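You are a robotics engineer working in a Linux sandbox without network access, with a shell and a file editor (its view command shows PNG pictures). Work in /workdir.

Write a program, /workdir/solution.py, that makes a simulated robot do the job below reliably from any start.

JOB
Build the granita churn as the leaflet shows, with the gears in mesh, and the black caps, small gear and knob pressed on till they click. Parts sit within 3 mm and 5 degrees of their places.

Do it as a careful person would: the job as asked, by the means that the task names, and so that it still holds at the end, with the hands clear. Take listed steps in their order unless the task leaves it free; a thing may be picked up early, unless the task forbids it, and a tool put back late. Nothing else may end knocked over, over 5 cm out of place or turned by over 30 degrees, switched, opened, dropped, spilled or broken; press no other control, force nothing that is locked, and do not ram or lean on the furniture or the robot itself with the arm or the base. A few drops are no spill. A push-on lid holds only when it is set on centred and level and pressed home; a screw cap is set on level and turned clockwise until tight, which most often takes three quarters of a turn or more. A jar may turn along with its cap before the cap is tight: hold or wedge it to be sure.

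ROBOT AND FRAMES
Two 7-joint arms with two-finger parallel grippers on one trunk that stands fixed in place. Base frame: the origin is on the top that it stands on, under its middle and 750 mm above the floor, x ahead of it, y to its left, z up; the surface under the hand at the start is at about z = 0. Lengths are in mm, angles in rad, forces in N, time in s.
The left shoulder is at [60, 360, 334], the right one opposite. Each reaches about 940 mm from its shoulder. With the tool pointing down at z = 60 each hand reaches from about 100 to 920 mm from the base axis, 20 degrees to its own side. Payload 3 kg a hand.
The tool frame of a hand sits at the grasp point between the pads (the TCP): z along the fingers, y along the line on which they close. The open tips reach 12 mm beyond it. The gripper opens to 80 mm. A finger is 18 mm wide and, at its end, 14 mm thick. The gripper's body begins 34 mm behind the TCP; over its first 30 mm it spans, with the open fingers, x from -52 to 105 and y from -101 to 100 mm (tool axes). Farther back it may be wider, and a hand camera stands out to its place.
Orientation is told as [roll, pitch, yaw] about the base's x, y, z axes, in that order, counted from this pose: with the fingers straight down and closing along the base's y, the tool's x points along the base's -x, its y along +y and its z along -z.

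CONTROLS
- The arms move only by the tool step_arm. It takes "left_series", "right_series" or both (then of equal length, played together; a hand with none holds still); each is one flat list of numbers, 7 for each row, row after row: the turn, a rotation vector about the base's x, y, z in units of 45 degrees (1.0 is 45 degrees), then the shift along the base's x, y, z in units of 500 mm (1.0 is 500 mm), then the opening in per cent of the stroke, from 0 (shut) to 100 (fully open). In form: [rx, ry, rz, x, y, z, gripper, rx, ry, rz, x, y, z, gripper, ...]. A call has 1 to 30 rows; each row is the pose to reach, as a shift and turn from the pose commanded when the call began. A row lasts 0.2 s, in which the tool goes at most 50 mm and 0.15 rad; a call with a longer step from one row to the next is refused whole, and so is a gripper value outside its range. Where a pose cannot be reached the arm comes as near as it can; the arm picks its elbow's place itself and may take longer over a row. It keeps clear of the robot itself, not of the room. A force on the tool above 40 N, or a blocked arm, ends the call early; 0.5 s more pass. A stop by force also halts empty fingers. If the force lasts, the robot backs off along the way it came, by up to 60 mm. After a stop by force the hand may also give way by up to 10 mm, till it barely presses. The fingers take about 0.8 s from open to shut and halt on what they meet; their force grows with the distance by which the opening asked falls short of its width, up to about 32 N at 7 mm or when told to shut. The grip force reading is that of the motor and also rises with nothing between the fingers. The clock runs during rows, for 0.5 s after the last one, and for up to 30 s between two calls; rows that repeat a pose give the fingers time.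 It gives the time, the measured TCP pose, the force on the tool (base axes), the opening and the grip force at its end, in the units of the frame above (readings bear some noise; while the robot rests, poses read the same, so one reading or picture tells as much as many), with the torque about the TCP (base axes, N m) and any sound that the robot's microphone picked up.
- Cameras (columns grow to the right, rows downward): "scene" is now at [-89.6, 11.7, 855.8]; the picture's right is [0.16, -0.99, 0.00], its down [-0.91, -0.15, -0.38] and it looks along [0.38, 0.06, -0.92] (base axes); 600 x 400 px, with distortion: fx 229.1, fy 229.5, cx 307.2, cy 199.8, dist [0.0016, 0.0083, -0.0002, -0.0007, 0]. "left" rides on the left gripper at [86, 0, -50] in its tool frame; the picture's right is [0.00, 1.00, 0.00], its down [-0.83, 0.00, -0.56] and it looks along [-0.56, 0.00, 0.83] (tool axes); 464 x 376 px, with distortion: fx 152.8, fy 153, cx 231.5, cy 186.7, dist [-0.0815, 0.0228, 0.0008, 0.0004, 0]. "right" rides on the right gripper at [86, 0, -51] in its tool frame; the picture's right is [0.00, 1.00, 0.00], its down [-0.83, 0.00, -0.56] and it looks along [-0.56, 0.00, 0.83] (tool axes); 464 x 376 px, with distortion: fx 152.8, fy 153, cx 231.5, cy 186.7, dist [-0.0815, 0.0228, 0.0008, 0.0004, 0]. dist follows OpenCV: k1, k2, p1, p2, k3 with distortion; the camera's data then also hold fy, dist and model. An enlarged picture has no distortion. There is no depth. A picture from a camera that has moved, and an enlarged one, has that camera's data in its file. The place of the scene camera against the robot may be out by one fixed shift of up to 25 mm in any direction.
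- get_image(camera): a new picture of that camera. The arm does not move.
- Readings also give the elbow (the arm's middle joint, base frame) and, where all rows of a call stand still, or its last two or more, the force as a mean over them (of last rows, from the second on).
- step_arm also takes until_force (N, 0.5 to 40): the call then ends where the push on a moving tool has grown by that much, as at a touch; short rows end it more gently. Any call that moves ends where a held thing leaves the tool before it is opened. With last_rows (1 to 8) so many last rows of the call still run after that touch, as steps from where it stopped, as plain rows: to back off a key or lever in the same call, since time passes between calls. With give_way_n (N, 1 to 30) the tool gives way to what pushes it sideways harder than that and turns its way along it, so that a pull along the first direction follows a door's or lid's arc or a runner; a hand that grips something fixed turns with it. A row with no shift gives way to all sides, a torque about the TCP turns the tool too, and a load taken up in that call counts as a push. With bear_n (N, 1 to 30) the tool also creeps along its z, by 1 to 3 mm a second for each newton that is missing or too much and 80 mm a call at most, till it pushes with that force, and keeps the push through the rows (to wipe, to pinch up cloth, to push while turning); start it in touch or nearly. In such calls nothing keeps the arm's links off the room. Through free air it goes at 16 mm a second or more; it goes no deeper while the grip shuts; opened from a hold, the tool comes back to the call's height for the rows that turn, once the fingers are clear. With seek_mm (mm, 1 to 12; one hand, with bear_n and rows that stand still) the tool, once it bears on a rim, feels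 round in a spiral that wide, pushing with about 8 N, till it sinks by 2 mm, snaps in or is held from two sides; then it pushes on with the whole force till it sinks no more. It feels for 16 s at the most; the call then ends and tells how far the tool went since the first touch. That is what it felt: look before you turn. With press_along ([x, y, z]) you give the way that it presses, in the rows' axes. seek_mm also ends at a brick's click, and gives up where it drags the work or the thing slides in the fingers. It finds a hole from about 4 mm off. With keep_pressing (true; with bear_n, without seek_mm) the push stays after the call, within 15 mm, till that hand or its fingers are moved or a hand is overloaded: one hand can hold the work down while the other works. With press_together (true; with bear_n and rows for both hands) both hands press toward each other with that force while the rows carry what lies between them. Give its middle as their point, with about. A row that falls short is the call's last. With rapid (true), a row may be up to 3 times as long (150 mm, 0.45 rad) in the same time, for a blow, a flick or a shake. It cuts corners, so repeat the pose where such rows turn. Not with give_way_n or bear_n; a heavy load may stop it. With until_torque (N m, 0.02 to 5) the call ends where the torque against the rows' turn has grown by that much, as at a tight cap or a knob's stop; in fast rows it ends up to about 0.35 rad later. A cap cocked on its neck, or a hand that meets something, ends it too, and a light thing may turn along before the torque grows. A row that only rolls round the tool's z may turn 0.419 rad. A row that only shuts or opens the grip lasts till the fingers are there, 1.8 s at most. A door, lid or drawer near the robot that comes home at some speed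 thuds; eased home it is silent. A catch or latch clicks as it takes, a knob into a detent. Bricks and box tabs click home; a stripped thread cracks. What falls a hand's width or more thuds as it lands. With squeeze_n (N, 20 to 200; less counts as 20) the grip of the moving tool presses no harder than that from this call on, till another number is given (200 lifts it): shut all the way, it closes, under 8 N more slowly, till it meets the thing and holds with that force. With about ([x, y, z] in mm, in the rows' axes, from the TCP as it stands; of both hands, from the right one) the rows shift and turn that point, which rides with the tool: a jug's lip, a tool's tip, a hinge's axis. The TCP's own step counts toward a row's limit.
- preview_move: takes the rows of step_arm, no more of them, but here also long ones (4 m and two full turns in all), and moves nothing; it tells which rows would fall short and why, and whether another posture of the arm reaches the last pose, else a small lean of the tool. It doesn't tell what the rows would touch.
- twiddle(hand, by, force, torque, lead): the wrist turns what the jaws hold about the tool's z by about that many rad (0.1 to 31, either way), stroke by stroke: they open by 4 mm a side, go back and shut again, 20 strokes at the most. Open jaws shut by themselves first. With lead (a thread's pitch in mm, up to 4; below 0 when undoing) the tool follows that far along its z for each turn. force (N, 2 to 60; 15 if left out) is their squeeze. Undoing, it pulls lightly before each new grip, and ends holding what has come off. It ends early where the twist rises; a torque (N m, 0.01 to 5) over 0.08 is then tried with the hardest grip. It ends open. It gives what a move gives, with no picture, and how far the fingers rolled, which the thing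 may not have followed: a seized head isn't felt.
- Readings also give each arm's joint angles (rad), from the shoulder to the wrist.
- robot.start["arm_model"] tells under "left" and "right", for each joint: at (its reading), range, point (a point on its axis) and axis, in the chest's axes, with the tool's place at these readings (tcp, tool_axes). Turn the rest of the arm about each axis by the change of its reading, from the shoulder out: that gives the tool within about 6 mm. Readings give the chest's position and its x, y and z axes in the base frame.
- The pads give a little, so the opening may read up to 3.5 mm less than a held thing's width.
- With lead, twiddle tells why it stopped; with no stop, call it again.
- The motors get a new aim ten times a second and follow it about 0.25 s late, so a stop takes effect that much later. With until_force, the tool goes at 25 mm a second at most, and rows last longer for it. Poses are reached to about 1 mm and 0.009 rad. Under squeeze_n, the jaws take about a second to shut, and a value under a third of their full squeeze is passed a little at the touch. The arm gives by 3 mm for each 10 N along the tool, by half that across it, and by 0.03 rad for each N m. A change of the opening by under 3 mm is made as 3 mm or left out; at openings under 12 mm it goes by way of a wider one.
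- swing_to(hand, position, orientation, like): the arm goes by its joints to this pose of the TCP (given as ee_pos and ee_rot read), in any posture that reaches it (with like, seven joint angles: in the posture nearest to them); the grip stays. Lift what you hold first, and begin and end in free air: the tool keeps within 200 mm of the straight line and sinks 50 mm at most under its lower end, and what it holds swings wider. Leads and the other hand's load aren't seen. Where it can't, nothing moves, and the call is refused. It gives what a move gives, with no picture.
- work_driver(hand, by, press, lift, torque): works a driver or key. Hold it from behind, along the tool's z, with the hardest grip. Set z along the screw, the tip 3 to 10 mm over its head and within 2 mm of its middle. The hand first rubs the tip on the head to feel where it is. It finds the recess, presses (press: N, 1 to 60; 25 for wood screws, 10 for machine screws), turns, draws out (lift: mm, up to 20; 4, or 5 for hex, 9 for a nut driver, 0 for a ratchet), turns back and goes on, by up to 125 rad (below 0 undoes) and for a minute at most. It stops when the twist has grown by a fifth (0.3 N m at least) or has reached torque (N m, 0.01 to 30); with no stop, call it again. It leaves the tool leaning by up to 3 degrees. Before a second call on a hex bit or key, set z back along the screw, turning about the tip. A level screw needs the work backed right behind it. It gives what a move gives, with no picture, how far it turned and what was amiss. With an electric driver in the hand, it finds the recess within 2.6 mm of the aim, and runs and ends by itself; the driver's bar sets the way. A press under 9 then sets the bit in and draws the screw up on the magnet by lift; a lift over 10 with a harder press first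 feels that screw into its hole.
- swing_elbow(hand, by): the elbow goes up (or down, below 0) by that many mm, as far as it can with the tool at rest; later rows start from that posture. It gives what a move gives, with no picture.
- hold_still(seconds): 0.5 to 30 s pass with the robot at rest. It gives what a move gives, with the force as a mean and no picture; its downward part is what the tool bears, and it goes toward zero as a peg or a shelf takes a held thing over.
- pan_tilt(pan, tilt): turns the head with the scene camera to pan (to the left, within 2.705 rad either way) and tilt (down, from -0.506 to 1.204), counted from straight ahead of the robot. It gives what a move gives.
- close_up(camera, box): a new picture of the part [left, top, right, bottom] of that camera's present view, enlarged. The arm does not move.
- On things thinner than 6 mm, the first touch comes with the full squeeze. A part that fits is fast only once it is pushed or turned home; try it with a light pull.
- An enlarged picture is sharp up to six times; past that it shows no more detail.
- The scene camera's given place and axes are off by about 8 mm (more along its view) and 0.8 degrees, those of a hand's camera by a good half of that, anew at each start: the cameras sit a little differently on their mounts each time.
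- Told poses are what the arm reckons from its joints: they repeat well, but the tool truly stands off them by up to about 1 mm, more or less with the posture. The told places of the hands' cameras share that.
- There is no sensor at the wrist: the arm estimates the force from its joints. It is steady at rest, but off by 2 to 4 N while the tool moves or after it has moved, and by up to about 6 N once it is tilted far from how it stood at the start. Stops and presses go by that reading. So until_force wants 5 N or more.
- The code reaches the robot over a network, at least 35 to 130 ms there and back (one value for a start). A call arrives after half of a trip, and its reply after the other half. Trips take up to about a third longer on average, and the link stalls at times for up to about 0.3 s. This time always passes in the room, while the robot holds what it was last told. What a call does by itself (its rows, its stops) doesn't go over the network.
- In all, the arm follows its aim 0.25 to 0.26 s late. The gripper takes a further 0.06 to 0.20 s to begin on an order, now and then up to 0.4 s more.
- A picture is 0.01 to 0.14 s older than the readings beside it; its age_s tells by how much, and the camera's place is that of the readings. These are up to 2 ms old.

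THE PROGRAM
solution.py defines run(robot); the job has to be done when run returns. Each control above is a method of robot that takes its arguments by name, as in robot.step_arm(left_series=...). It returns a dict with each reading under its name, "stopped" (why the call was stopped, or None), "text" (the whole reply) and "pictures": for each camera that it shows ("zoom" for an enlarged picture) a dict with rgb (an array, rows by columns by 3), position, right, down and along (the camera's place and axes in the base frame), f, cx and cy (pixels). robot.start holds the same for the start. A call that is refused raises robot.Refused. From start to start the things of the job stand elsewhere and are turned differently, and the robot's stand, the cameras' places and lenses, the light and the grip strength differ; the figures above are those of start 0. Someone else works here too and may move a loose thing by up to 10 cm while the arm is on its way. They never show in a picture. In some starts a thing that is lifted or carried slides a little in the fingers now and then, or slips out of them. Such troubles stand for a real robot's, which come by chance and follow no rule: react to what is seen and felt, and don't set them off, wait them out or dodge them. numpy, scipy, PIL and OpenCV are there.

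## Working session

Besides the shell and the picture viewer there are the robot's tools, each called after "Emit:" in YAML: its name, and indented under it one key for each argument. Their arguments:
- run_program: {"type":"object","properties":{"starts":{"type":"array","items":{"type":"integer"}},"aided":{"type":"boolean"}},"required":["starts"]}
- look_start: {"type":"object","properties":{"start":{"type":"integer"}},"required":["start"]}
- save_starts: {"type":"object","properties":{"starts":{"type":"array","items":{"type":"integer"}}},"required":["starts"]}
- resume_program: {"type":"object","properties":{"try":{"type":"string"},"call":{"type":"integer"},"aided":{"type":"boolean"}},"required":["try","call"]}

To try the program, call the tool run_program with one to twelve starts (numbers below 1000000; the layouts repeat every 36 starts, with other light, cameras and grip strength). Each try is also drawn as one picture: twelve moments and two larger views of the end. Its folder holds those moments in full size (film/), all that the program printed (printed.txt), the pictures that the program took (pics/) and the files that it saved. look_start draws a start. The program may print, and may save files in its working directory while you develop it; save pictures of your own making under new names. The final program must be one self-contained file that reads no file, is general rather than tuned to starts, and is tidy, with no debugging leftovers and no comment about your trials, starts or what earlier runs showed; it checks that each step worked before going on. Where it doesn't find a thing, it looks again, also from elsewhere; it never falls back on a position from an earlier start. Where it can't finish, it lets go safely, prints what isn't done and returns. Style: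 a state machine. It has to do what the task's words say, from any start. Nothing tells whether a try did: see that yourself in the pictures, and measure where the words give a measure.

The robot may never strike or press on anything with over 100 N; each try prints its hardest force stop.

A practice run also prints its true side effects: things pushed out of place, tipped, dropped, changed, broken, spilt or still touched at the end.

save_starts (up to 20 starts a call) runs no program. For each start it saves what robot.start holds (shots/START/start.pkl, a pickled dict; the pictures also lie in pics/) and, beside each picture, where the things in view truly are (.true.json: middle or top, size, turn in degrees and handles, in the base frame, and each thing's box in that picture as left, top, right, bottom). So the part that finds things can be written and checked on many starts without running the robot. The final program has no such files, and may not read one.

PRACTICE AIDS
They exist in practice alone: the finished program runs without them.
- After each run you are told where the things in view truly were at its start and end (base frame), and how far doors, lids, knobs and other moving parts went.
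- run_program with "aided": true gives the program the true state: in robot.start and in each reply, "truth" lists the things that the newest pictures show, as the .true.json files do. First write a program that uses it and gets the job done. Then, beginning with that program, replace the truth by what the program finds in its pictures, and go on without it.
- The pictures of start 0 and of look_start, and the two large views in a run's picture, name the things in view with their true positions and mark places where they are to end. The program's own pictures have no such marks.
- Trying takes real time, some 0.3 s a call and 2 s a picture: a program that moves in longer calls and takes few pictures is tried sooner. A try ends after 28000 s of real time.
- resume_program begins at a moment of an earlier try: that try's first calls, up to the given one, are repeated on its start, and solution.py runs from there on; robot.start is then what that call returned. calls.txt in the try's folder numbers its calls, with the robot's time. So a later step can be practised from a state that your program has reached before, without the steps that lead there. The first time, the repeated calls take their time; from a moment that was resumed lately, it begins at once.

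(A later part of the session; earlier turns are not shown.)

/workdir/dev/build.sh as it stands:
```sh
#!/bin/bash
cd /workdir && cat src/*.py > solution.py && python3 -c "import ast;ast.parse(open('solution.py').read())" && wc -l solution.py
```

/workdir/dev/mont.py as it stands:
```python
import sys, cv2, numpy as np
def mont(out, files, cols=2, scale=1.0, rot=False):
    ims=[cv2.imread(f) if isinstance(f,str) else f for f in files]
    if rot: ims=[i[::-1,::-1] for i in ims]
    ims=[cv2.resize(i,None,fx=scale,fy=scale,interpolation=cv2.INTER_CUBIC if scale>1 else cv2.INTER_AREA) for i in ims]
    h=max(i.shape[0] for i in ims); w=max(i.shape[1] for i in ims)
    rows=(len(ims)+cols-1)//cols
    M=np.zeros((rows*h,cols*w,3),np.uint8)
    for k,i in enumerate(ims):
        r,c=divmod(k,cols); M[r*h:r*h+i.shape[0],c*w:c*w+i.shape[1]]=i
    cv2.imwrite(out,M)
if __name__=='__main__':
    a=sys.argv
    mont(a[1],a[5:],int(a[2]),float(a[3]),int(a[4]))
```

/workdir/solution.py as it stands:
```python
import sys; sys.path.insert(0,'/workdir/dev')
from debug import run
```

```bash
cd /workdir; grep -n -B12 -A6 "right hand has lost" runs/064_start402/log.txt | grep -v edges | cut -c1-220; echo; grep -n -B14 -A4 "set_down: \|TROUBLE the right hand has lost" runs/064_start343/log.txt | grep -v edges | cut -c1-250; grep -n "40 N\|force on the tool" runs/064_start343/log.txt | cut -c1-300
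```

```text
948- 874.7    swing r   -> [215.5, -474.9, 149.1] F [-0.3, -0.1, -1.0] gap 80.0  
949- 874.7      settle [ 0.23 -0.16  0.  ] at [ 154.93 -430.68  -30.  ] 0.71
950- 874.7 STATE grasp 9 cap calls 581
951- 876.3    step_ r (1, [0.0, 0.0, 0.0], 31)  -> [215.6, -474.9, 149.1] F [-0.3, -0.1, -1.0] gap 31.2  
952- 881.7    step_ r (4, [-56.8, 41.5, -94.9], 31) {'until_force': 16.0} -> [157.9, -433.2, 54.5] F [-0.1, -1.6, 0.0] gap 31.2  
953- 881.7      settle [0.38 0.35 0.  ] at [ 155.43 -430.56  -30.  ] 0.91
954- 883.7    step_ r (6, [1.4, -0.1, -30.3], 31) {'until_force': 8.0} -> [159.5, -433.5, 23.7] F [-1.1, -0.9, 0.3] gap 31.2  
955- 884.8    step_ r (2, [-0.2, 0.2, -4.5], 31)  -> [159.7, -433.8, 19.0] F [-1.8, -0.5, 0.6] gap 31.2  
956- 886.0    step_ r (1, [0.0, 0.0, 0.0], 0)  -> [159.7, -433.8, 19.1] F [-1.6, -0.5, 0.9] gap 19.1  
957- 886.0      fit fit_load [-0.35  0.91  0.27 -0.72 -0.04 -0.08] 0.97
958- 886.0 STATE carry 9 cap calls 588
959- 887.6    step_ r (3, [0.0, 0.0, 35.1], 0)  -> [158.9, -433.4, 54.1] F [-0.3, -1.9, -1.3] gap 0.0 stopped in row 3 (right hand): the held thing left the tool 
960: 887.6 TROUBLE the right hand has lost its load
961- 887.6 STATE recover 9 cap calls 589
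962- 888.7    step_ r (1, [0.0, 0.0, 0.0], 28)  -> [158.9, -433.4, 54.0] F [-0.4, -1.8, -1.3] gap 28.1  
963- 890.5    step_ r (5, [55.9, -41.5, 95.2], 28)  -> [214.7, -474.8, 149.5] F [-1.9, -0.3, -1.4] gap 28.1  
964- 890.5 STATE resume 9 cap calls 591
965- 890.5 STATE start_search 9 cap calls 591
966- 890.5 STATE seek 9 cap calls 591

592- 489.1      settle [-0.16  0.33 -0.01] at [271.76  37.53  91.09] 0.95
593- 491.0    step_ r (5, [-0.3, 0.2, -29.6], 42) {'until_force': 8.0} -> [271.3, 93.7, 21.6] F [0.3, 2.5, 0.1] gap 41.9  
594- 491.9    step_ r (2, [-0.6, 0.0, -5.7], 42)  -> [269.9, 93.9, 16.0] F [-0.7, 1.9, 1.2] gap 41.9  
595- 492.9    step_ r (1, [0.0, 0.0, 0.0], 0)  -> [270.2, 93.8, 16.0] F [-0.5, 2.0, 1.2] gap 29.4  
596- 492.9      fit fit_load [ 0.07 -0.15 -0.53 -0.24  0.3   0.19] 0.95
597- 492.9 STATE carry 7 bridge calls 393
598- 494.2    step_ r (3, [0.0, 0.0, 34.9], 0)  -> [270.3, 93.5, 50.4] F [0.8, 1.4, 0.8] gap 29.4  
599- 495.5    step_ r (4, [0.6, -0.7, 95.5], 0)  -> [270.5, 92.3, 146.6] F [2.7, 1.5, 0.5] gap 29.4  
600- 495.5      fit fit_load [-0.29 -0.16  0.22 -0.01 -0.16  0.1 ] 0.98
601- 497.6    swing r   -> [348.4, 228.3, 145.5] F [-0.2, 0.9, -1.3] gap 29.4  
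602- 497.6 STATE set_down 7 bridge calls 398
603- 497.6      fit fit_load [-0.05 -0.04  0.12  0.09 -0.17  0.  ] 0.99
604- 499.1    step_ r (4, [0.5, 0.2, -94.4], 0)  -> [349.0, 229.2, 51.9] F [-0.3, 1.5, -1.0] gap 29.4  
605- 501.0    step_ r (6, [-0.0, -0.0, -30.0], 0) {'until_force': 7.0} -> [349.0, 228.0, 25.6] F [0.2, 0.4, 0.2] gap 24.1 stopped in row 6 (right hand): the force on the tool passed its limit at 40 N (the readings are from after the stop) {'stops so 
606: 501.0 TROUBLE the right hand has lost its load
607- 501.0 STATE recover 7 bridge calls 401
608- 501.9    step_ r (1, [0.0, 0.0, 0.0], 39)  -> [348.9, 228.0, 25.5] F [0.3, 0.4, 0.2] gap 38.9  {'stops so far': '1, the hardest at 40 N'}
609- 503.1    step_ r (3, [0.0, 0.0, 25.4], 39)  -> [349.0, 228.1, 50.7] F [-0.6, 0.4, -1.0] gap 38.9  {'stops so far': '1, the hardest at 40 N'}
610- 504.5    step_ r (4, [-0.3, 0.0, 95.2], 39)  -> [348.8, 227.8, 146.2] F [0.6, 1.1, -0.1] gap 38.9  {'stops so far': '1, the hardest at 40 N'}
--
892- 779.2      plan small gear right cost 2.66 grasp 16 0.6 fetch 1.95 [505. -23.  26.  -0. -11.   3.] bring 0.71 [ 347.   93.  177.    0.  -11. -136.] cpu 0.3
893- 779.2 STATE approach 10 small gear calls 575
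894- 780.9    swing r   -> [505.3, -22.5, 156.2] F [-1.3, -0.4, 2.1] gap 79.9  {'stops so far': '1, the hardest at 40 N'}
895- 780.9      settle [-0.26 -0.1  -0.35] at [505.84 -22.75 -12.34] 0.8
896- 780.9 STATE grasp 10 small gear calls 578
897- 782.3    step_ r (1, [0.0, 0.0, 0.0], 28)  -> [505.3, -22.3, 156.3] F [-1.3, -0.4, 2.0] gap 28.4  {'stops so far': '1, the hardest at 40 N'}
898- 786.8    step_ r (4, [-0.3, -0.5, -94.8], 28) {'until_force': 16.0} -> [505.0, -23.8, 61.3] F [0.2, 2.0, 2.4] gap 28.4  {'stops so far': '1, the hardest at 40 N'}
899- 786.8      settle [ 0.49 -0.17  0.  ] at [506.28 -23.03 -12.34] 0.78
900- 788.7    step_ r (5, [0.4, 0.7, -29.8], 28) {'until_force': 8.0} -> [505.3, -22.9, 31.7] F [-0.2, 2.9, 1.5] gap 28.4  {'stops so far': '1, the hardest at 40 N'}
901- 789.7    step_ r (2, [0.1, -0.2, -5.2], 28)  -> [505.2, -22.9, 26.5] F [0.3, 2.2, 1.1] gap 28.4  {'stops so far': '1, the hardest at 40 N'}
902- 790.6    step_ r (1, [0.0, 0.0, 0.0], 0)  -> [505.2, -23.0, 26.5] F [0.3, 2.3, 1.2] gap 15.8  {'stops so far': '1, the hardest at 40 N'}
903- 790.6      fit fit_load [ 0.24  0.06 -0.35 -0.02  0.13 -0.03] 0.92
904- 790.6 STATE carry 10 small gear calls 585
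905- 791.9    step_ r (3, [0.0, 0.0, 35.0], 0)  -> [504.8, -22.8, 61.6] F [-0.5, 1.7, 2.0] gap 0.0 stopped in row 3 (right hand): the held thing left the tool {'stops so far': '1, the hardest at 40 N'}
906: 791.9 TROUBLE the right hand has lost its load
907- 791.9 STATE recover 10 small gear calls 586
908- 793.0    step_ r (1, [0.0, 0.0, 0.0], 26)  -> [505.0, -22.8, 61.5] F [-0.5, 1.9, 2.2] gap 26.1  {'stops so far': '1, the hardest at 40 N'}
909- 794.5    step_ r (4, [0.3, 0.0, 95.0], 26)  -> [504.8, -22.3, 156.5] F [1.5, 0.7, 0.5] gap 26.1  {'stops so far': '1, the hardest at 40 N'}
910- 794.5 STATE resume 10 small gear calls 588
--
943- 834.5      settle [ 0.46  0.09 -3.31] at [506.31 -21.87 -12.46] 0.83
944- 834.5 STATE grasp 10 small gear calls 607
945- 836.0    step_ r (1, [0.0, 0.0, 0.0], 28)  -> [504.8, -21.7, 156.1] F [1.7, 0.0, 3.5] gap 28.4  {'stops so far': '1, the hardest at 40 N'}
946- 840.3    step_ r (4, [0.6, -0.2, -94.6], 28) {'until_force': 16.0} -> [505.7, -22.1, 61.7] F [0.8, 0.8, 1.7] gap 28.4  {'stops so far': '1, the hardest at 40 N'}
947- 840.3      settle [0.24 0.06 0.  ] at [506.56 -21.86 -12.46] 0.82
948- 842.2    step_ r (6, [-0.0, 0.2, -30.2], 28) {'until_force': 8.0} -> [505.9, -21.7, 32.0] F [-0.8, 1.9, 2.0] gap 28.4  {'stops so far': '1, the hardest at 40 N'}
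949- 843.2    step_ r (2, [-0.2, -0.2, -5.5], 28)  -> [504.8, -21.7, 25.8] F [0.4, 1.1, 2.6] gap 28.4  {'stops so far': '1, the hardest at 40 N'}
950- 844.1    step_ r (1, [0.0, 0.0, 0.0], 0)  -> [505.6, -21.6, 25.9] F [0.1, 1.4, 2.1] gap 15.8  {'stops so far': '1, the hardest at 40 N'}
951- 844.1      fit fit_load [ 0.28  0.23 -0.53  0.15 -0.14  0.07] 0.93
952- 844.1 STATE carry 10 small gear calls 614
953- 845.4    step_ r (3, [0.0, 0.0, 35.6], 0)  -> [504.5, -21.8, 61.5] F [0.9, -0.1, -2.4] gap 15.8  {'stops so far': '1, the hardest at 40 N'}
954- 846.8    step_ r (4, [0.5, -0.2, 95.0], 0)  -> [505.2, -22.7, 157.0] F [0.9, 0.1, 1.8] gap 15.8  {'stops so far': '1, the hardest at 40 N'}
955- 846.8      fit fit_load [-0.23  0.07  0.12  0.24 -0.19  0.07] 0.91
956- 849.9    swing r   -> [480.6, 5.6, 171.8] F [-0.9, 3.1, 2.8] gap 0.0 stopped (right hand): the held thing left the tool {'heard': 'thud', 'stops so far': '1, the hardest at 40 N'}
957: 849.9 TROUBLE the right hand has lost its load
958- 849.9 STATE recover 10 small gear calls 618
959- 851.0    step_ r (1, [0.0, 0.0, 0.0], 26)  -> [480.3, 5.3, 171.6] F [-0.9, 2.8, 1.9] gap 26.1  {'stops so far': '1, the hardest at 40 N'}
960- 851.0 STATE resume 10 small gear calls 619
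961- 851.0 STATE start_search 10 small gear calls 619
605: 501.0    step_ r (6, [-0.0, -0.0, -30.0], 0) {'until_force': 7.0} -> [349.0, 228.0, 25.6] F [0.2, 0.4, 0.2] gap 24.1 stopped in row 6 (right hand): the force on the tool passed its limit at 40 N (the readings are from after the stop) {'stops so far': '1, the hardest at 40 N'}
608: 501.9    step_ r (1, [0.0, 0.0, 0.0], 39)  -> [348.9, 228.0, 25.5] F [0.3, 0.4, 0.2] gap 38.9  {'stops so far': '1, the hardest at 40 N'}
609: 503.1    step_ r (3, [0.0, 0.0, 25.4], 39)  -> [349.0, 228.1, 50.7] F [-0.6, 0.4, -1.0] gap 38.9  {'stops so far': '1, the hardest at 40 N'}
610: 504.5    step_ r (4, [-0.3, 0.0, 95.2], 39)  -> [348.8, 227.8, 146.2] F [0.6, 1.1, -0.1] gap 38.9  {'stops so far': '1, the hardest at 40 N'}
614: 505.6    step_ r (1, [0.0, 0.0, 0.0], 80)  -> [348.8, 227.8, 146.3] F [0.6, 1.5, -0.6] gap 79.9  {'stops so far': '1, the hardest at 40 N'}
615: 507.2    swing r   -> [299.6, 200.0, 300.1] F [1.2, 0.1, -1.5] gap 79.9  {'stops so far': '1, the hardest at 40 N'}
617: 509.7    swing r   -> [299.8, 200.1, 300.2] F [-0.2, 0.0, -0.9] gap 79.9  {'stops so far': '1, the hardest at 40 N'}
618: 513.7    swing r   -> [299.6, 200.1, 299.9] F [0.6, 2.1, -0.2] gap 79.9  {'stops so far': '1, the hardest at 40 N'}
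621: 520.0    swing r   -> [301.5, 202.5, 155.9] F [-1.9, 1.7, 0.8] gap 79.9  {'stops so far': '1, the hardest at 40 N'}
622: 522.4    swing r   -> [300.7, 202.3, 155.8] F [0.6, 1.3, 2.5] gap 79.9  {'stops so far': '1, the hardest at 40 N'}
623: 528.4    swing r   -> [301.5, 202.2, 155.5] F [-0.3, -0.5, 1.9] gap 79.9  {'stops so far': '1, the hardest at 40 N'}
628: 533.4    swing r   -> [301.0, 201.9, 143.3] F [0.0, 1.0, 2.7] gap 79.9  {'stops so far': '1, the hardest at 40 N'}
631: 534.8    step_ r (1, [0.0, 0.0, 0.0], 42)  -> [301.2, 201.6, 143.3] F [-0.2, 1.1, 2.8] gap 41.9  {'stops so far': '1, the hardest at 40 N'}
632: 539.2    step_ r (4, [-0.3, -0.0, -95.0], 42) {'until_force': 16.0} -> [301.0, 201.4, 48.6] F [1.3, -0.3, -1.0] gap 41.9  {'stops so far': '1, the hardest at 40 N'}
634: 541.1    step_ r (6, [-0.4, 0.3, -30.3], 42) {'until_force': 8.0} -> [300.8, 201.8, 18.5] F [0.6, 0.3, 0.9] gap 41.9  {'stops so far': '1, the hardest at 40 N'}
635: 542.1    step_ r (2, [-0.2, -0.1, -5.2], 42)  -> [300.5, 202.4, 13.3] F [1.1, 1.8, 1.1] gap 41.9  {'stops so far': '1, the hardest at 40 N'}
636: 543.7    step_ r (1, [0.0, 0.0, 0.0], 0)  -> [300.5, 201.9, 13.2] F [0.8, 1.7, 0.8] gap 29.7  {'stops so far': '1, the hardest at 40 N'}
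639: 545.1    step_ r (3, [0.0, 0.0, 35.1], 0)  -> [300.1, 202.0, 48.1] F [-0.2, 3.3, 0.1] gap 29.7  {'stops so far': '1, the hardest at 40 N'}
640: 546.5    step_ r (4, [1.2, -0.6, 95.2], 0)  -> [301.7, 201.0, 142.9] F [0.8, 0.6, -2.4] gap 29.7  {'stops so far': '1, the hardest at 40 N'}
642: 549.9    swing r   -> [328.2, 138.9, 243.3] F [0.7, 2.6, -1.1] gap 29.7  {'stops so far': '1, the hardest at 40 N'}
643: 551.8    swing r   -> [396.0, 11.5, 224.0] F [-0.8, 3.0, -0.1] gap 29.7  {'stops so far': '1, the hardest at 40 N'}
666: 553.3    step_ r (2, [-0.4, -1.1, -31.5], 0)  -> [395.3, 10.3, 192.2] F [2.8, 2.9, 3.4] gap 29.7  {'stops so far': '1, the hardest at 40 N'}
689: 554.5    step_ r (1, [1.1, 0.4, -11.2], 0)  -> [396.0, 10.4, 180.7] F [1.1, 1.4, 2.4] gap 29.7  {'stops so far': '1, the hardest at 40 N'}
690: 555.3    step_ r (1, [0.4, 0.3, 0.3], 0)  -> [396.9, 10.6, 181.5] F [1.1, 1.6, 1.3] gap 29.7  {'stops so far': '1, the hardest at 40 N'}
691: 556.0    step_ r (1, [-0.5, 0.1, -0.5], 0)  -> [396.0, 10.3, 181.0] F [0.6, 2.3, 1.6] gap 29.7  {'stops so far': '1, the hardest at 40 N'}
692: 556.8    step_ r (1, [0.4, 0.4, -0.0], 0)  -> [396.8, 10.8, 180.9] F [1.0, 1.8, 1.1] gap 29.7  {'stops so far': '1, the hardest at 40 N'}
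694: 558.6    step_ r (8, [-0.0, -0.0, -12.0], 0) {'until_force': 7.0} -> [396.5, 11.2, 174.7] F [-0.7, -1.1, 3.6] gap 29.7 stopped in row 7 (right hand): TOUCH {'stops so far': '1, the hardest at 40 N'}
695: 559.9    step_ r (8, [-0.0, -0.0, -12.0], 0) {'until_force': 7.0} -> [395.9, 10.9, 173.8] F [-1.0, -0.3, 0.7] gap 29.7 stopped in row 4 (right hand): TOUCH {'stops so far': '1, the hardest at 40 N'}
697: 567.3    step_ r (3, [0.0, 0.0, 0.0], 0) {'bear_n': 12, 'seek_mm': 3, 'press_along': [0, 0, -1]} -> [395.7, 9.1, 153.8] F [1.6, 6.4, 0.2] gap 29.7 stopped in row 3 (right hand): it sank and bears again, or is held from two sides {'the right tool went since the first touch': [-0.7, -1.7, 0.8], '
699: 568.7    step_ r (7, [-0.0, -0.0, -7.4], 0) {'until_force': 10.0} -> [396.1, 9.3, 152.8] F [2.2, 3.0, -0.2] gap 29.7 stopped in row 4 (right hand): TOUCH {'stops so far': '1, the hardest at 40 N'}
701: 569.7    step_ r (1, [0.0, 0.0, 0.0], 39)  -> [395.4, 7.5, 152.8] F [2.2, 1.1, 0.3] gap 38.6  {'stops so far': '1, the hardest at 40 N'}
702: 571.0    step_ r (4, [0.0, 0.0, 36.2], 39)  -> [395.7, 8.0, 189.2] F [-0.5, 0.9, 0.0] gap 38.6  {'stops so far': '1, the hardest at 40 N'}
703: 572.0    step_ r (2, [0.0, 2.7, 34.5], 39)  -> [395.4, 11.1, 223.5] F [0.0, -0.1, 0.4] gap 38.6  {'stops so far': '1, the hardest at 40 N'}
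705: 573.1    step_ r (1, [0.0, 0.0, 0.0], 80)  -> [395.5, 11.1, 223.7] F [0.3, 0.0, 0.1] gap 79.9  {'stops so far': '1, the hardest at 40 N'}
706: 574.7    swing r   -> [396.3, 13.1, 260.4] F [0.9, -0.3, -0.3] gap 79.9  {'stops so far': '1, the hardest at 40 N'}
708: 577.2    swing r   -> [396.3, 13.5, 260.1] F [1.9, 2.1, 0.6] gap 79.9  {'stops so far': '1, the hardest at 40 N'}
717: 583.6    swing r   -> [501.0, -323.2, 447.7] F [3.3, 3.2, 2.1] gap 79.9  {'stops so far': '1, the hardest at 40 N'}
718: 585.2    swing r   -> [279.3, -560.5, 600.4] F [0.4, -0.1, 0.1] gap 79.9  {'stops so far': '1, the hardest at 40 N'}
719: 587.3    swing l   -> [500.2, 194.0, 422.9] F [-0.8, -0.3, -0.7] gap 79.9  {'stops so far': '1, the hardest at 40 N'}
720: 589.4    swing l   -> [236.5, -145.0, 143.4] F [-0.4, -2.3, 0.7] gap 79.9  {'stops so far': '1, the hardest at 40 N'}
723: 591.0    step_ l (1, [0.0, 0.0, 0.0], 31)  -> [236.7, -144.8, 143.7] F [-0.5, -1.9, 0.2] gap 30.7  {'stops so far': '1, the hardest at 40 N'}
724: 595.3    step_ l (4, [0.1, -2.4, -94.8], 31) {'until_force': 16.0} -> [237.1, -147.1, 49.1] F [-0.4, -1.2, -0.8] gap 30.7  {'stops so far': '1, the hardest at 40 N'}
726: 597.2    step_ l (6, [0.1, 0.0, -30.2], 31) {'until_force': 8.0} -> [237.2, -147.3, 18.4] F [0.1, -0.3, 0.6] gap 30.7  {'stops so far': '1, the hardest at 40 N'}
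727: 598.1    step_ l (2, [-0.0, 0.2, -4.5], 31)  -> [236.9, -147.1, 14.8] F [-0.8, 0.7, -0.6] gap 30.7  {'stops so far': '1, the hardest at 40 N'}
728: 599.1    step_ l (1, [0.0, 0.0, 0.0], 0)  -> [236.9, -147.1, 14.7] F [-0.9, 0.8, -0.6] gap 19.1  {'stops so far': '1, the hardest at 40 N'}
731: 600.3    step_ l (3, [0.0, 0.0, 34.2], 0)  -> [236.5, -147.1, 48.8] F [-0.4, -1.8, -1.3] gap 19.1  {'stops so far': '1, the hardest at 40 N'}
732: 601.7    step_ l (4, [0.4, 2.0, 95.1], 0)  -> [237.0, -145.2, 143.7] F [-1.1, -1.4, -0.8] gap 19.1  {'stops so far': '1, the hardest at 40 N'}
734: 604.4    swing l   -> [287.8, -145.2, 221.7] F [0.2, -1.7, -1.4] gap 19.1  {'stops so far': '1, the hardest at 40 N'}
735: 606.2    swing l   -> [395.1, -71.7, 222.4] F [-1.3, -1.4, -1.8] gap 19.1  {'stops so far': '1, the hardest at 40 N'}
739: 607.5    step_ l (2, [-0.2, -1.0, -30.3], 0)  -> [394.9, -73.1, 192.7] F [-0.6, -2.1, -1.1] gap 19.1  {'stops so far': '1, the hardest at 40 N'}
742: 608.4    step_ l (1, [0.1, 0.3, -12.1], 0)  -> [394.8, -72.2, 180.4] F [0.6, 1.0, -0.3] gap 19.1  {'stops so far': '1, the hardest at 40 N'}
< truncated lines 131-234 >
...'until_force': 16.0} -> [482.7, 5.4, 60.4] F [0.9, 1.0, 1.7] gap 28.4  {'stops so far': '1, the hardest at 40 N'}
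998: 888.8    step_ r (6, [0.2, 0.4, -30.5], 28) {'until_force': 8.0} -> [483.3, 5.8, 29.6] F [-0.8, 0.5, 1.7] gap 28.4  {'stops so far': '1, the hardest at 40 N'}
999: 889.8    step_ r (2, [-0.4, 0.0, -4.7], 28)  -> [483.2, 6.1, 24.9] F [0.3, 1.6, 1.0] gap 28.4  {'stops so far': '1, the hardest at 40 N'}
1000: 890.9    step_ r (1, [0.0, 0.0, 0.0], 0)  -> [483.2, 5.9, 24.8] F [0.1, 1.6, 0.9] gap 15.8  {'stops so far': '1, the hardest at 40 N'}
1003: 892.2    step_ r (3, [0.0, 0.0, 35.1], 0)  -> [482.8, 5.7, 60.2] F [-0.2, 0.5, -0.4] gap 15.8  {'stops so far': '1, the hardest at 40 N'}
1004: 893.5    step_ r (4, [-0.0, -0.1, 94.7], 0)  -> [482.6, 5.6, 154.7] F [0.9, -1.3, 1.0] gap 15.8  {'stops so far': '1, the hardest at 40 N'}
1006: 896.7    swing r   -> [490.5, -0.0, 197.8] F [-0.2, 1.4, -2.9] gap 15.8  {'stops so far': '1, the hardest at 40 N'}
1007: 900.8    swing r   -> [346.6, 92.7, 235.8] F [1.8, 2.6, 0.9] gap 15.8  {'stops so far': '1, the hardest at 40 N'}
1012: 902.0    step_ r (2, [-1.2, 0.5, -31.0], 0)  -> [345.4, 93.4, 205.3] F [2.4, 0.8, 1.5] gap 15.8  {'stops so far': '1, the hardest at 40 N'}
1016: 903.0    step_ r (1, [-0.2, -0.4, -12.1], 0)  -> [344.7, 93.3, 193.1] F [-0.1, 1.6, 1.7] gap 15.8  {'stops so far': '1, the hardest at 40 N'}
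1017: 903.7    step_ r (1, [0.5, -0.3, 0.1], 0)  -> [345.2, 92.3, 192.9] F [0.0, 2.2, 1.5] gap 15.8  {'stops so far': '1, the hardest at 40 N'}
1018: 904.5    step_ r (1, [0.0, 0.7, 0.3], 0)  -> [345.9, 93.5, 192.9] F [0.2, 0.8, 1.6] gap 15.8  {'stops so far': '1, the hardest at 40 N'}
1019: 905.2    step_ r (1, [-0.7, -0.5, 0.3], 0)  -> [344.8, 93.2, 193.2] F [0.3, 0.9, 1.8] gap 15.8  {'stops so far': '1, the hardest at 40 N'}
1021: 906.9    step_ r (8, [-0.0, -0.0, -12.0], 0) {'until_force': 7.0} -> [345.0, 93.1, 190.2] F [-0.1, 0.8, 3.4] gap 15.8 stopped in row 5 (right hand): TOUCH {'stops so far': '1, the hardest at 40 N'}
1022: 908.2    step_ r (8, [-0.0, -0.0, -12.0], 0) {'until_force': 7.0} -> [345.1, 93.3, 190.2] F [0.1, 1.1, 3.8] gap 15.8 stopped in row 4 (right hand): TOUCH {'stops so far': '1, the hardest at 40 N'}
1024: 911.8    step_ r (3, [0.0, 0.0, 0.0], 0) {'bear_n': 12, 'seek_mm': 3, 'press_along': [0, 0, -1]} -> [344.8, 91.2, 177.4] F [0.2, -0.7, 3.5] gap 15.8 stopped in row 3 (right hand): it sank and bears again, or is held from two sides {'the right tool went since the first touch': [-0.3, -2.4, -12.
1026: 914.2    step_ r (10, [-0.0, -0.0, -10.9], 0) {'until_force': 15.5} -> [345.6, 91.7, 176.5] F [0.5, 0.5, 0.4] gap 15.8 stopped in row 9 (right hand): TOUCH {'heard': 'snap', 'stops so far': '1, the hardest at 40 N'}
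1028: 915.2    step_ r (1, [0.0, 0.0, 0.0], 26)  -> [344.8, 91.1, 176.7] F [0.9, 0.8, 0.2] gap 25.7  {'stops so far': '1, the hardest at 40 N'}
1029: 916.3    step_ r (3, [0.0, 0.0, 24.5], 26)  -> [344.3, 91.4, 201.4] F [1.8, 0.1, -1.0] gap 25.7  {'stops so far': '1, the hardest at 40 N'}
1030: 917.3    step_ r (2, [2.3, 1.3, 34.3], 26)  -> [346.6, 92.3, 235.7] F [0.7, 1.7, 1.0] gap 25.7  {'stops so far': '1, the hardest at 40 N'}
1032: 918.6    step_ r (1, [0.0, 0.0, 0.0], 80)  -> [346.6, 92.2, 235.7] F [0.7, 1.7, 1.0] gap 79.9  {'stops so far': '1, the hardest at 40 N'}
1033: 919.5    swing r   -> [344.9, 93.6, 260.2] F [1.4, 0.9, 0.8] gap 79.9  {'stops so far': '1, the hardest at 40 N'}
1035: 927.2    swing r   -> [345.1, 93.9, 259.8] F [-0.7, -0.9, 2.9] gap 79.9  {'stops so far': '1, the hardest at 40 N'}
1044: 932.6    swing r   -> [498.5, -249.4, 143.2] F [1.1, 0.4, -0.9] gap 79.9  {'stops so far': '1, the hardest at 40 N'}
1050: 934.7    swing r   -> [497.8, -247.2, 143.0] F [0.4, -0.4, 0.7] gap 79.9  {'stops so far': '1, the hardest at 40 N'}
1053: 936.1    step_ r (1, [0.0, 0.0, 0.0], 62)  -> [497.8, -247.2, 142.9] F [0.3, -0.3, 0.8] gap 62.7  {'stops so far': '1, the hardest at 40 N'}
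1054: 940.5    step_ r (4, [0.1, -0.3, -94.6], 62) {'until_force': 16.0} -> [497.7, -247.0, 49.0] F [-0.7, 1.1, 1.8] gap 62.7  {'stops so far': '1, the hardest at 40 N'}
1059: 941.9    step_ r (1, [0.0, 0.0, 0.0], 60)  -> [497.6, -247.0, 49.1] F [-0.7, 1.0, 1.7] gap 59.7  {'stops so far': '1, the hardest at 40 N'}
1060: 943.2    step_ r (4, [0.3, -0.2, 94.2], 60)  -> [498.2, -247.7, 143.2] F [1.8, 0.7, 0.2] gap 59.7  {'stops so far': '1, the hardest at 40 N'}
1064: 944.2    step_ r (1, [0.0, 0.0, 0.0], 80)  -> [498.4, -247.7, 143.3] F [1.5, 0.9, -0.2] gap 79.9  {'stops so far': '1, the hardest at 40 N'}
1065: 945.6    swing r   -> [497.2, -247.5, 300.3] F [0.1, -1.3, -0.7] gap 79.9  {'stops so far': '1, the hardest at 40 N'}
1066: 948.0    swing r   -> [497.5, -247.1, 299.9] F [0.7, 0.7, 0.1] gap 79.9  {'stops so far': '1, the hardest at 40 N'}
1067: 952.0    swing r   -> [497.5, -247.8, 300.0] F [0.5, -0.6, -0.1] gap 79.9  {'stops so far': '1, the hardest at 40 N'}
1070: 954.2    swing r   -> [450.3, -186.8, 156.4] F [1.6, 2.1, 1.2] gap 79.9  {'stops so far': '1, the hardest at 40 N'}
1071: 956.7    swing r   -> [450.4, -186.5, 156.0] F [0.3, 0.5, 2.5] gap 79.9  {'stops so far': '1, the hardest at 40 N'}
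1072: 960.7    swing r   -> [450.8, -187.3, 155.5] F [0.0, 1.1, 0.7] gap 79.9  {'stops so far': '1, the hardest at 40 N'}
1077: 966.5    swing r   -> [450.7, -186.3, 143.4] F [-0.3, 2.2, 0.8] gap 79.9  {'stops so far': '1, the hardest at 40 N'}
1080: 968.1    step_ r (1, [0.0, 0.0, 0.0], 62)  -> [450.7, -186.3, 143.3] F [-0.3, 2.3, 0.8] gap 62.7  {'stops so far': '1, the hardest at 40 N'}
1081: 972.5    step_ r (4, [-0.0, 0.5, -95.0], 62) {'until_force': 16.0} -> [450.7, -186.4, 48.0] F [-1.4, -0.3, 1.6] gap 62.7  {'stops so far': '1, the hardest at 40 N'}
1083: 974.4    step_ r (5, [-0.1, 0.6, -29.7], 62) {'until_force': 8.0} -> [450.8, -185.5, 19.2] F [0.9, 0.6, 3.1] gap 62.7  {'stops so far': '1, the hardest at 40 N'}
1084: 975.4    step_ r (2, [-0.2, -0.3, -5.9], 62)  -> [451.1, -185.4, 13.0] F [-0.4, 1.8, 3.3] gap 62.7  {'stops so far': '1, the hardest at 40 N'}
1085: 976.8    step_ r (1, [0.0, 0.0, 0.0], 0)  -> [451.1, -185.4, 12.9] F [-0.4, 1.7, 3.4] gap 50.2  {'stops so far': '1, the hardest at 40 N'}
1088: 978.1    step_ r (3, [0.0, 0.0, 35.4], 0)  -> [450.3, -186.1, 48.5] F [1.0, 1.7, 1.5] gap 50.2  {'stops so far': '1, the hardest at 40 N'}
1089: 979.5    step_ r (4, [0.4, -0.6, 94.8], 0)  -> [450.3, -186.6, 143.4] F [0.3, 0.5, 0.1] gap 50.2  {'stops so far': '1, the hardest at 40 N'}
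1091: 981.8    swing r   -> [446.1, -25.1, 215.5] F [0.0, 1.7, -1.2] gap 50.2  {'stops so far': '1, the hardest at 40 N'}
1092: 983.9    swing r   -> [345.5, 57.3, 225.4] F [0.2, -0.3, 0.5] gap 50.2  {'stops so far': '1, the hardest at 40 N'}
1097: 985.1    step_ r (2, [0.4, 0.0, -31.6], 0)  -> [345.8, 57.5, 193.1] F [-1.5, -0.4, 2.0] gap 50.2  {'stops so far': '1, the hardest at 40 N'}
1101: 986.1    step_ r (1, [-0.1, 0.0, -10.9], 0)  -> [345.2, 57.0, 182.6] F [-1.0, 1.7, 1.6] gap 50.2  {'stops so far': '1, the hardest at 40 N'}
1102: 986.9    step_ r (1, [0.5, 0.5, -0.4], 0)  -> [346.4, 57.3, 182.9] F [0.2, 2.4, 1.3] gap 50.2  {'stops so far': '1, the hardest at 40 N'}
1103: 987.7    step_ r (1, [-0.7, 0.2, -0.7], 0)  -> [344.7, 58.1, 181.4] F [1.1, 1.6, 0.7] gap 50.2  {'stops so far': '1, the hardest at 40 N'}
1104: 988.4    step_ r (1, [1.0, -0.6, 0.8], 0)  -> [346.2, 57.5, 182.4] F [0.4, 1.8, -0.1] gap 50.2  {'stops so far': '1, the hardest at 40 N'}
1106: 990.6    step_ r (8, [-0.0, -0.0, -12.0], 0) {'until_force': 7.0} -> [345.8, 57.4, 170.6] F [0.2, 0.0, 2.2] gap 50.2  {'stops so far': '1, the hardest at 40 N'}
1107: 991.3    step_ r (1, [-0.0, -0.0, -3.9], 0) {'until_force': 7.0} -> [346.2, 57.5, 167.0] F [0.5, -0.3, 1.3] gap 50.2  {'stops so far': '1, the hardest at 40 N'}
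1109: 993.5    step_ r (9, [-0.0, -0.0, -10.3], 0) {'until_force': 10.0} -> [346.1, 57.8, 164.2] F [1.1, 0.9, 0.3] gap 50.2 stopped in row 8 (right hand): TOUCH {'stops so far': '1, the hardest at 40 N'}
1111: 994.4    step_ r (1, [0.0, 0.0, 0.0], 60)  -> [346.1, 57.8, 164.1] F [1.4, 0.8, 0.1] gap 60.1  {'stops so far': '1, the hardest at 40 N'}
1112: 995.6    step_ r (3, [0.0, 0.0, 26.1], 60)  -> [345.8, 57.5, 190.3] F [2.5, 2.0, -0.3] gap 60.1  {'stops so far': '1, the hardest at 40 N'}
1113: 996.5    step_ r (2, [-0.6, -0.5, 34.7], 60)  -> [345.7, 56.5, 224.5] F [0.7, -0.5, 1.2] gap 60.1  {'stops so far': '1, the hardest at 40 N'}
1115: 997.7    step_ r (1, [0.0, 0.0, 0.0], 80)  -> [345.7, 56.6, 224.5] F [0.8, -0.5, 1.3] gap 79.9  {'stops so far': '1, the hardest at 40 N'}
1116: 998.8    swing r   -> [345.7, 56.9, 260.1] F [2.2, 2.0, -1.2] gap 79.9  {'stops so far': '1, the hardest at 40 N'}
1118:1001.3    swing r   -> [345.8, 57.0, 260.4] F [1.3, 0.8, 0.2] gap 79.9  {'stops so far': '1, the hardest at 40 N'}
1127:1007.0    swing r   -> [499.4, -298.6, 448.8] F [0.8, 3.0, -0.4] gap 79.9  {'stops so far': '1, the hardest at 40 N'}
1128:1008.9    swing r   -> [278.9, -559.9, 600.3] F [2.7, 1.7, 1.8] gap 79.9  {'stops so far': '1, the hardest at 40 N'}
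1129:1011.2    swing l   -> [486.2, 192.1, 395.8] F [-0.2, 0.2, -1.8] gap 79.9  {'stops so far': '1, the hardest at 40 N'}
1130:1013.2    swing l   -> [150.4, -127.4, 143.2] F [0.6, -0.9, -0.3] gap 79.9  {'stops so far': '1, the hardest at 40 N'}
1133:1014.9    step_ l (1, [0.0, 0.0, 0.0], 30)  -> [150.5, -128.2, 143.1] F [1.0, -1.4, 0.6] gap 30.0  {'stops so far': '1, the hardest at 40 N'}
1134:1019.2    step_ l (4, [-0.6, -0.5, -95.0], 30) {'until_force': 16.0} -> [150.6, -128.4, 47.7] F [1.0, -2.3, 0.4] gap 30.0  {'stops so far': '1, the hardest at 40 N'}
1136:1021.1    step_ l (5, [-0.7, -0.2, -29.6], 30) {'until_force': 8.0} -> [149.4, -128.9, 18.2] F [-0.8, -1.4, -0.1] gap 30.0  {'stops so far': '1, the hardest at 40 N'}
1137:1022.0    step_ l (2, [0.5, 0.3, -5.1], 30)  -> [149.8, -128.5, 13.3] F [-0.5, -1.2, -0.1] gap 30.0  {'stops so far': '1, the hardest at 40 N'}
1138:1023.0    step_ l (1, [0.0, 0.0, 0.0], 0)  -> [149.7, -128.5, 13.4] F [-0.3, -0.9, -0.1] gap 16.8  {'stops so far': '1, the hardest at 40 N'}
1141:1024.2    step_ l (3, [0.0, 0.0, 34.7], 0)  -> [150.4, -127.8, 47.9] F [0.0, 0.2, -3.4] gap 16.8  {'stops so far': '1, the hardest at 40 N'}
1142:1025.6    step_ l (4, [0.6, -0.2, 95.2], 0)  -> [150.3, -128.3, 143.0] F [-1.5, -0.4, -1.7] gap 16.8  {'stops so far': '1, the hardest at 40 N'}
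1144:1029.2    swing l   -> [240.2, -79.8, 142.7] F [-1.3, 0.0, -0.2] gap 16.8  {'stops so far': '1, the hardest at 40 N'}
1147:1030.7    step_ l (4, [-0.5, -1.6, -95.2], 0)  -> [239.7, -81.5, 47.7] F [0.4, 1.1, 0.7] gap 16.8  {'stops so far': '1, the hardest at 40 N'}
1148:1032.4    step_ l (6, [-0.0, -0.0, -30.0], 0) {'until_force': 7.0} -> [239.3, -81.7, 17.7] F [0.4, 0.2, -0.1] gap 16.8  {'stops so far': '1, the hardest at 40 N'}
1149:1033.8    step_ l (4, [-0.0, -0.0, -4.4], 0) {'until_force': 5} -> [239.5, -81.6, 13.6] F [0.3, -0.6, -1.3] gap 16.8  {'stops so far': '1, the hardest at 40 N'}
1150:1034.7    step_ l (1, [0.0, 0.0, 0.0], 27)  -> [239.7, -81.5, 13.6] F [0.7, -1.2, -0.4] gap 26.7  {'stops so far': '1, the hardest at 40 N'}
1151:1035.9    step_ l (3, [0.0, 0.0, 34.5], 27)  -> [239.4, -81.6, 48.1] F [-0.3, 0.1, -4.1] gap 26.7  {'stops so far': '1, the hardest at 40 N'}
1152:1037.2    step_ l (4, [0.6, 1.6, 95.0], 27)  -> [240.0, -79.9, 142.8] F [0.3, 0.4, -1.7] gap 26.7  {'stops so far': '1, the hardest at 40 N'}
1157:1039.6    swing l   -> [306.5, -107.9, 146.5] F [-1.1, -1.4, -2.1] gap 26.7  {'stops so far': '1, the hardest at 40 N'}
1158:1040.8    step_ l (1, [0.0, 0.0, 0.0], 80)  -> [306.5, -107.8, 146.3] F [-1.2, -1.4, -2.3] gap 79.9  {'stops so far': '1, the hardest at 40 N'}
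1162:1042.4    step_ l (1, [0.0, 0.0, 0.0], 30)  -> [306.5, -107.8, 146.3] F [-1.3, -1.3, -2.1] gap 29.7  {'stops so far': '1, the hardest at 40 N'}
1163:1047.7    step_ l (4, [-67.2, 22.6, -95.1], 30) {'until_force': 16.0} -> [238.3, -84.3, 50.9] F [0.0, -2.4, 0.9] gap 29.7  {'stops so far': '1, the hardest at 40 N'}
1165:1049.5    step_ l (5, [1.6, -1.1, -29.7], 30) {'until_force': 8.0} -> [240.1, -86.1, 21.4] F [-1.6, 0.7, 1.0] gap 29.7  {'stops so far': '1, the hardest at 40 N'}
1166:1050.5    step_ l (2, [-0.2, 0.7, -5.2], 30)  -> [239.8, -85.4, 16.3] F [-1.8, -1.6, 0.6] gap 29.7  {'stops so far': '1, the hardest at 40 N'}
1167:1051.7    step_ l (1, [0.0, 0.0, 0.0], 0)  -> [240.2, -85.3, 16.3] F [-1.3, -2.3, 0.1] gap 17.5  {'stops so far': '1, the hardest at 40 N'}
1170:1052.9    step_ l (3, [0.0, 0.0, 34.9], 0)  -> [240.2, -84.7, 51.1] F [0.0, -1.0, -3.0] gap 17.5  {'stops so far': '1, the hardest at 40 N'}
1171:1054.6    step_ l (5, [65.8, -22.8, 95.1], 0)  -> [306.3, -107.9, 146.2] F [-0.5, -0.3, -1.1] gap 17.5  {'stops so far': '1, the hardest at 40 N'}
1173:1058.5    swing l   -> [324.3, -2.0, 244.0] F [2.3, -3.2, -2.2] gap 17.5  {'stops so far': '1, the hardest at 40 N'}
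1174:1060.5    swing l   -> [335.0, 52.6, 242.8] F [0.2, -2.5, 0.2] gap 17.5  {'stops so far': '1, the hardest at 40 N'}
1181:1062.9    step_ l (2, [0.3, -0.9, -30.9], 0)  -> [335.4, 51.7, 211.6] F [-0.7, -2.5, 0.2] gap 17.5  {'stops so far': '1, the hardest at 40 N'}
1187:1065.2    step_ l (1, [-0.2, -0.2, -11.2], 0)  -> [335.5, 51.7, 201.4] F [-0.7, -1.1, -0.4] gap 17.5  {'stops so far': '1, the hardest at 40 N'}
1189:1067.3    step_ l (8, [-0.0, -0.0, -12.0], 0) {'until_force': 7.0} -> [335.3, 50.9, 189.0] F [-0.6, -2.4, 0.9] gap 17.5  {'stops so far': '1, the hardest at 40 N'}
1190:1068.1    step_ l (1, [-0.0, -0.0, -2.1], 0) {'until_force': 7.0} -> [335.0, 51.1, 186.8] F [0.8, -2.5, 0.7] gap 17.5  {'stops so far': '1, the hardest at 40 N'}
1192:1070.0    step_ l (11, [-0.0, -0.0, -12.3], 0) {'until_force': 16.0} -> [334.9, 50.0, 185.4] F [-1.2, -2.6, 2.7] gap 17.5 stopped in row 7 (left hand): TOUCH {'heard': 'snap', 'stops so far': '1, the hardest at 40 N'}
1194:1071.0    step_ l (1, [0.0, 0.0, 0.0], 27)  -> [334.5, 51.2, 184.2] F [0.6, -2.4, 0.6] gap 27.4  {'stops so far': '1, the hardest at 40 N'}
1195:1072.1    step_ l (3, [0.0, 0.0, 24.2], 27)  -> [335.0, 51.5, 209.2] F [0.7, -2.5, -2.6] gap 27.4  {'stops so far': '1, the hardest at 40 N'}
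1196:1073.1    step_ l (2, [0.2, 0.7, 33.8], 27)  -> [335.1, 51.5, 242.8] F [-1.9, -1.2, -1.9] gap 27.4  {'stops so far': '1, the hardest at 40 N'}
1198:1074.4    step_ l (1, [0.0, 0.0, 0.0], 80)  -> [335.1, 51.5, 242.5] F [-2.0, -1.2, -1.5] gap 79.9  {'stops so far': '1, the hardest at 40 N'}
1199:1076.5    swing l   -> [330.1, 56.7, 260.3] F [-1.2, -3.0, -1.6] gap 79.9  {'stops so far': '1, the hardest at 40 N'}
1201:1079.0    swing l   -> [330.2, 56.3, 260.0] F [0.4, -1.8, -1.4] gap 79.9  {'stops so far': '1, the hardest at 40 N'}
1209:1081.4    swing l   -> [431.0, 296.8, 452.7] F [1.6, -2.5, -0.4] gap 79.9  {'stops so far': '1, the hardest at 40 N'}
1210:1083.3    swing l   -> [259.6, 489.9, 620.5] F [-2.0, -0.6, -3.2] gap 79.9  {'stops so far': '1, the hardest at 40 N'}
```

```bash
cd /workdir; sed -n '575,632p' runs/064_start343/log.txt | grep "plan\|NEW\|HELD\|ident\|settle\|swing r   -> \[27" | cut -c1-230; ls runs/064_start343/dbg | grep "^049\|^052" | tr '\n' ' '; python3 dev/mont.py /tmp/m.jpg 3 0.7 0 runs/064_start343/dbg/0492.9* runs/064_start343/dbg/0497.6* $(ls runs/064_start343/dbg/0528.4* | head -1)
```

```text
 469.5      NEW can lid [397.0, 12.0, 124.0] 103.0 0 was [[128, 53, 14]]
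 474.0      plan bridge right cost 6.79 grasp 30 4.5 fetch 6.0 [271.  93.  16.  -0.  23.  91.] bring 0.79 [349. 228.  16.   0.  23.  30.] cpu 3.3
 483.3    swing r   -> [271.3, 93.2, 146.2] F [0.1, 2.0, 1.5] gap 79.9  
 483.3      settle [ 1.08  0.13 -0.25] at [272.08  37.7   91.1 ] 0.95
 489.1      settle [-0.16  0.33 -0.01] at [271.76  37.53  91.09] 0.95
 507.2      NEW gear bridge [299.0, 200.0, 13.0] 30.0 0 was [[272, 37, 13]]
 528.4      identify bridge 3 0.94 (0, '', array([299.52, 200.47,   0.  ,   0.  ,   0.  ,  29.24])) mine [299.5 200.5  12.6] true [299.0, 200.0, 13.0] yaw 30.0 tilt 0 z [0.0, 26.0]
 528.4      plan bridge right cost 2.02 grasp 30 0.0 fetch 0.45 [ 301.  201.   13.    0.    0. -151.] bring 1.57 [396.  11. 154.   0.   0.  89.] cpu 0.3
 533.4      settle [-0.22  0.26  0.03] at [299.2  200.59  29.27] 0.97
0492.9_149_grasp.jpg 0495.5_150_carry.jpg 0497.6_151_set_down.jpg 0528.4_152_inspect.jpg 0528.4_153_inspect.jpg 0528.4_154_inspect.jpg 
```

View /tmp/m.jpg

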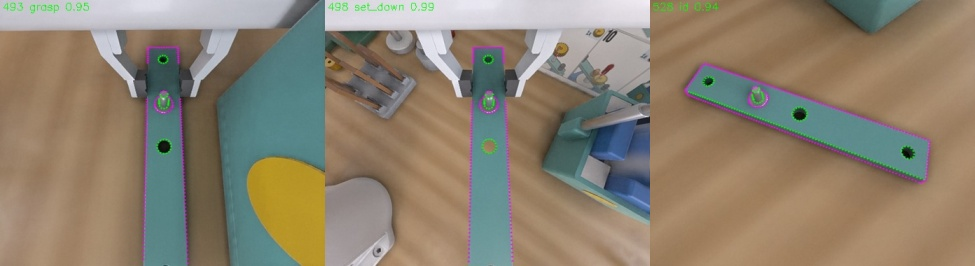

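```bash
cd /workdir; dev/build.sh; cp solution.py /tmp/sol_065.py; rm -rf /tmp/src_065; cp -r src /tmp/src_065
```

```text
2678 solution.py
```

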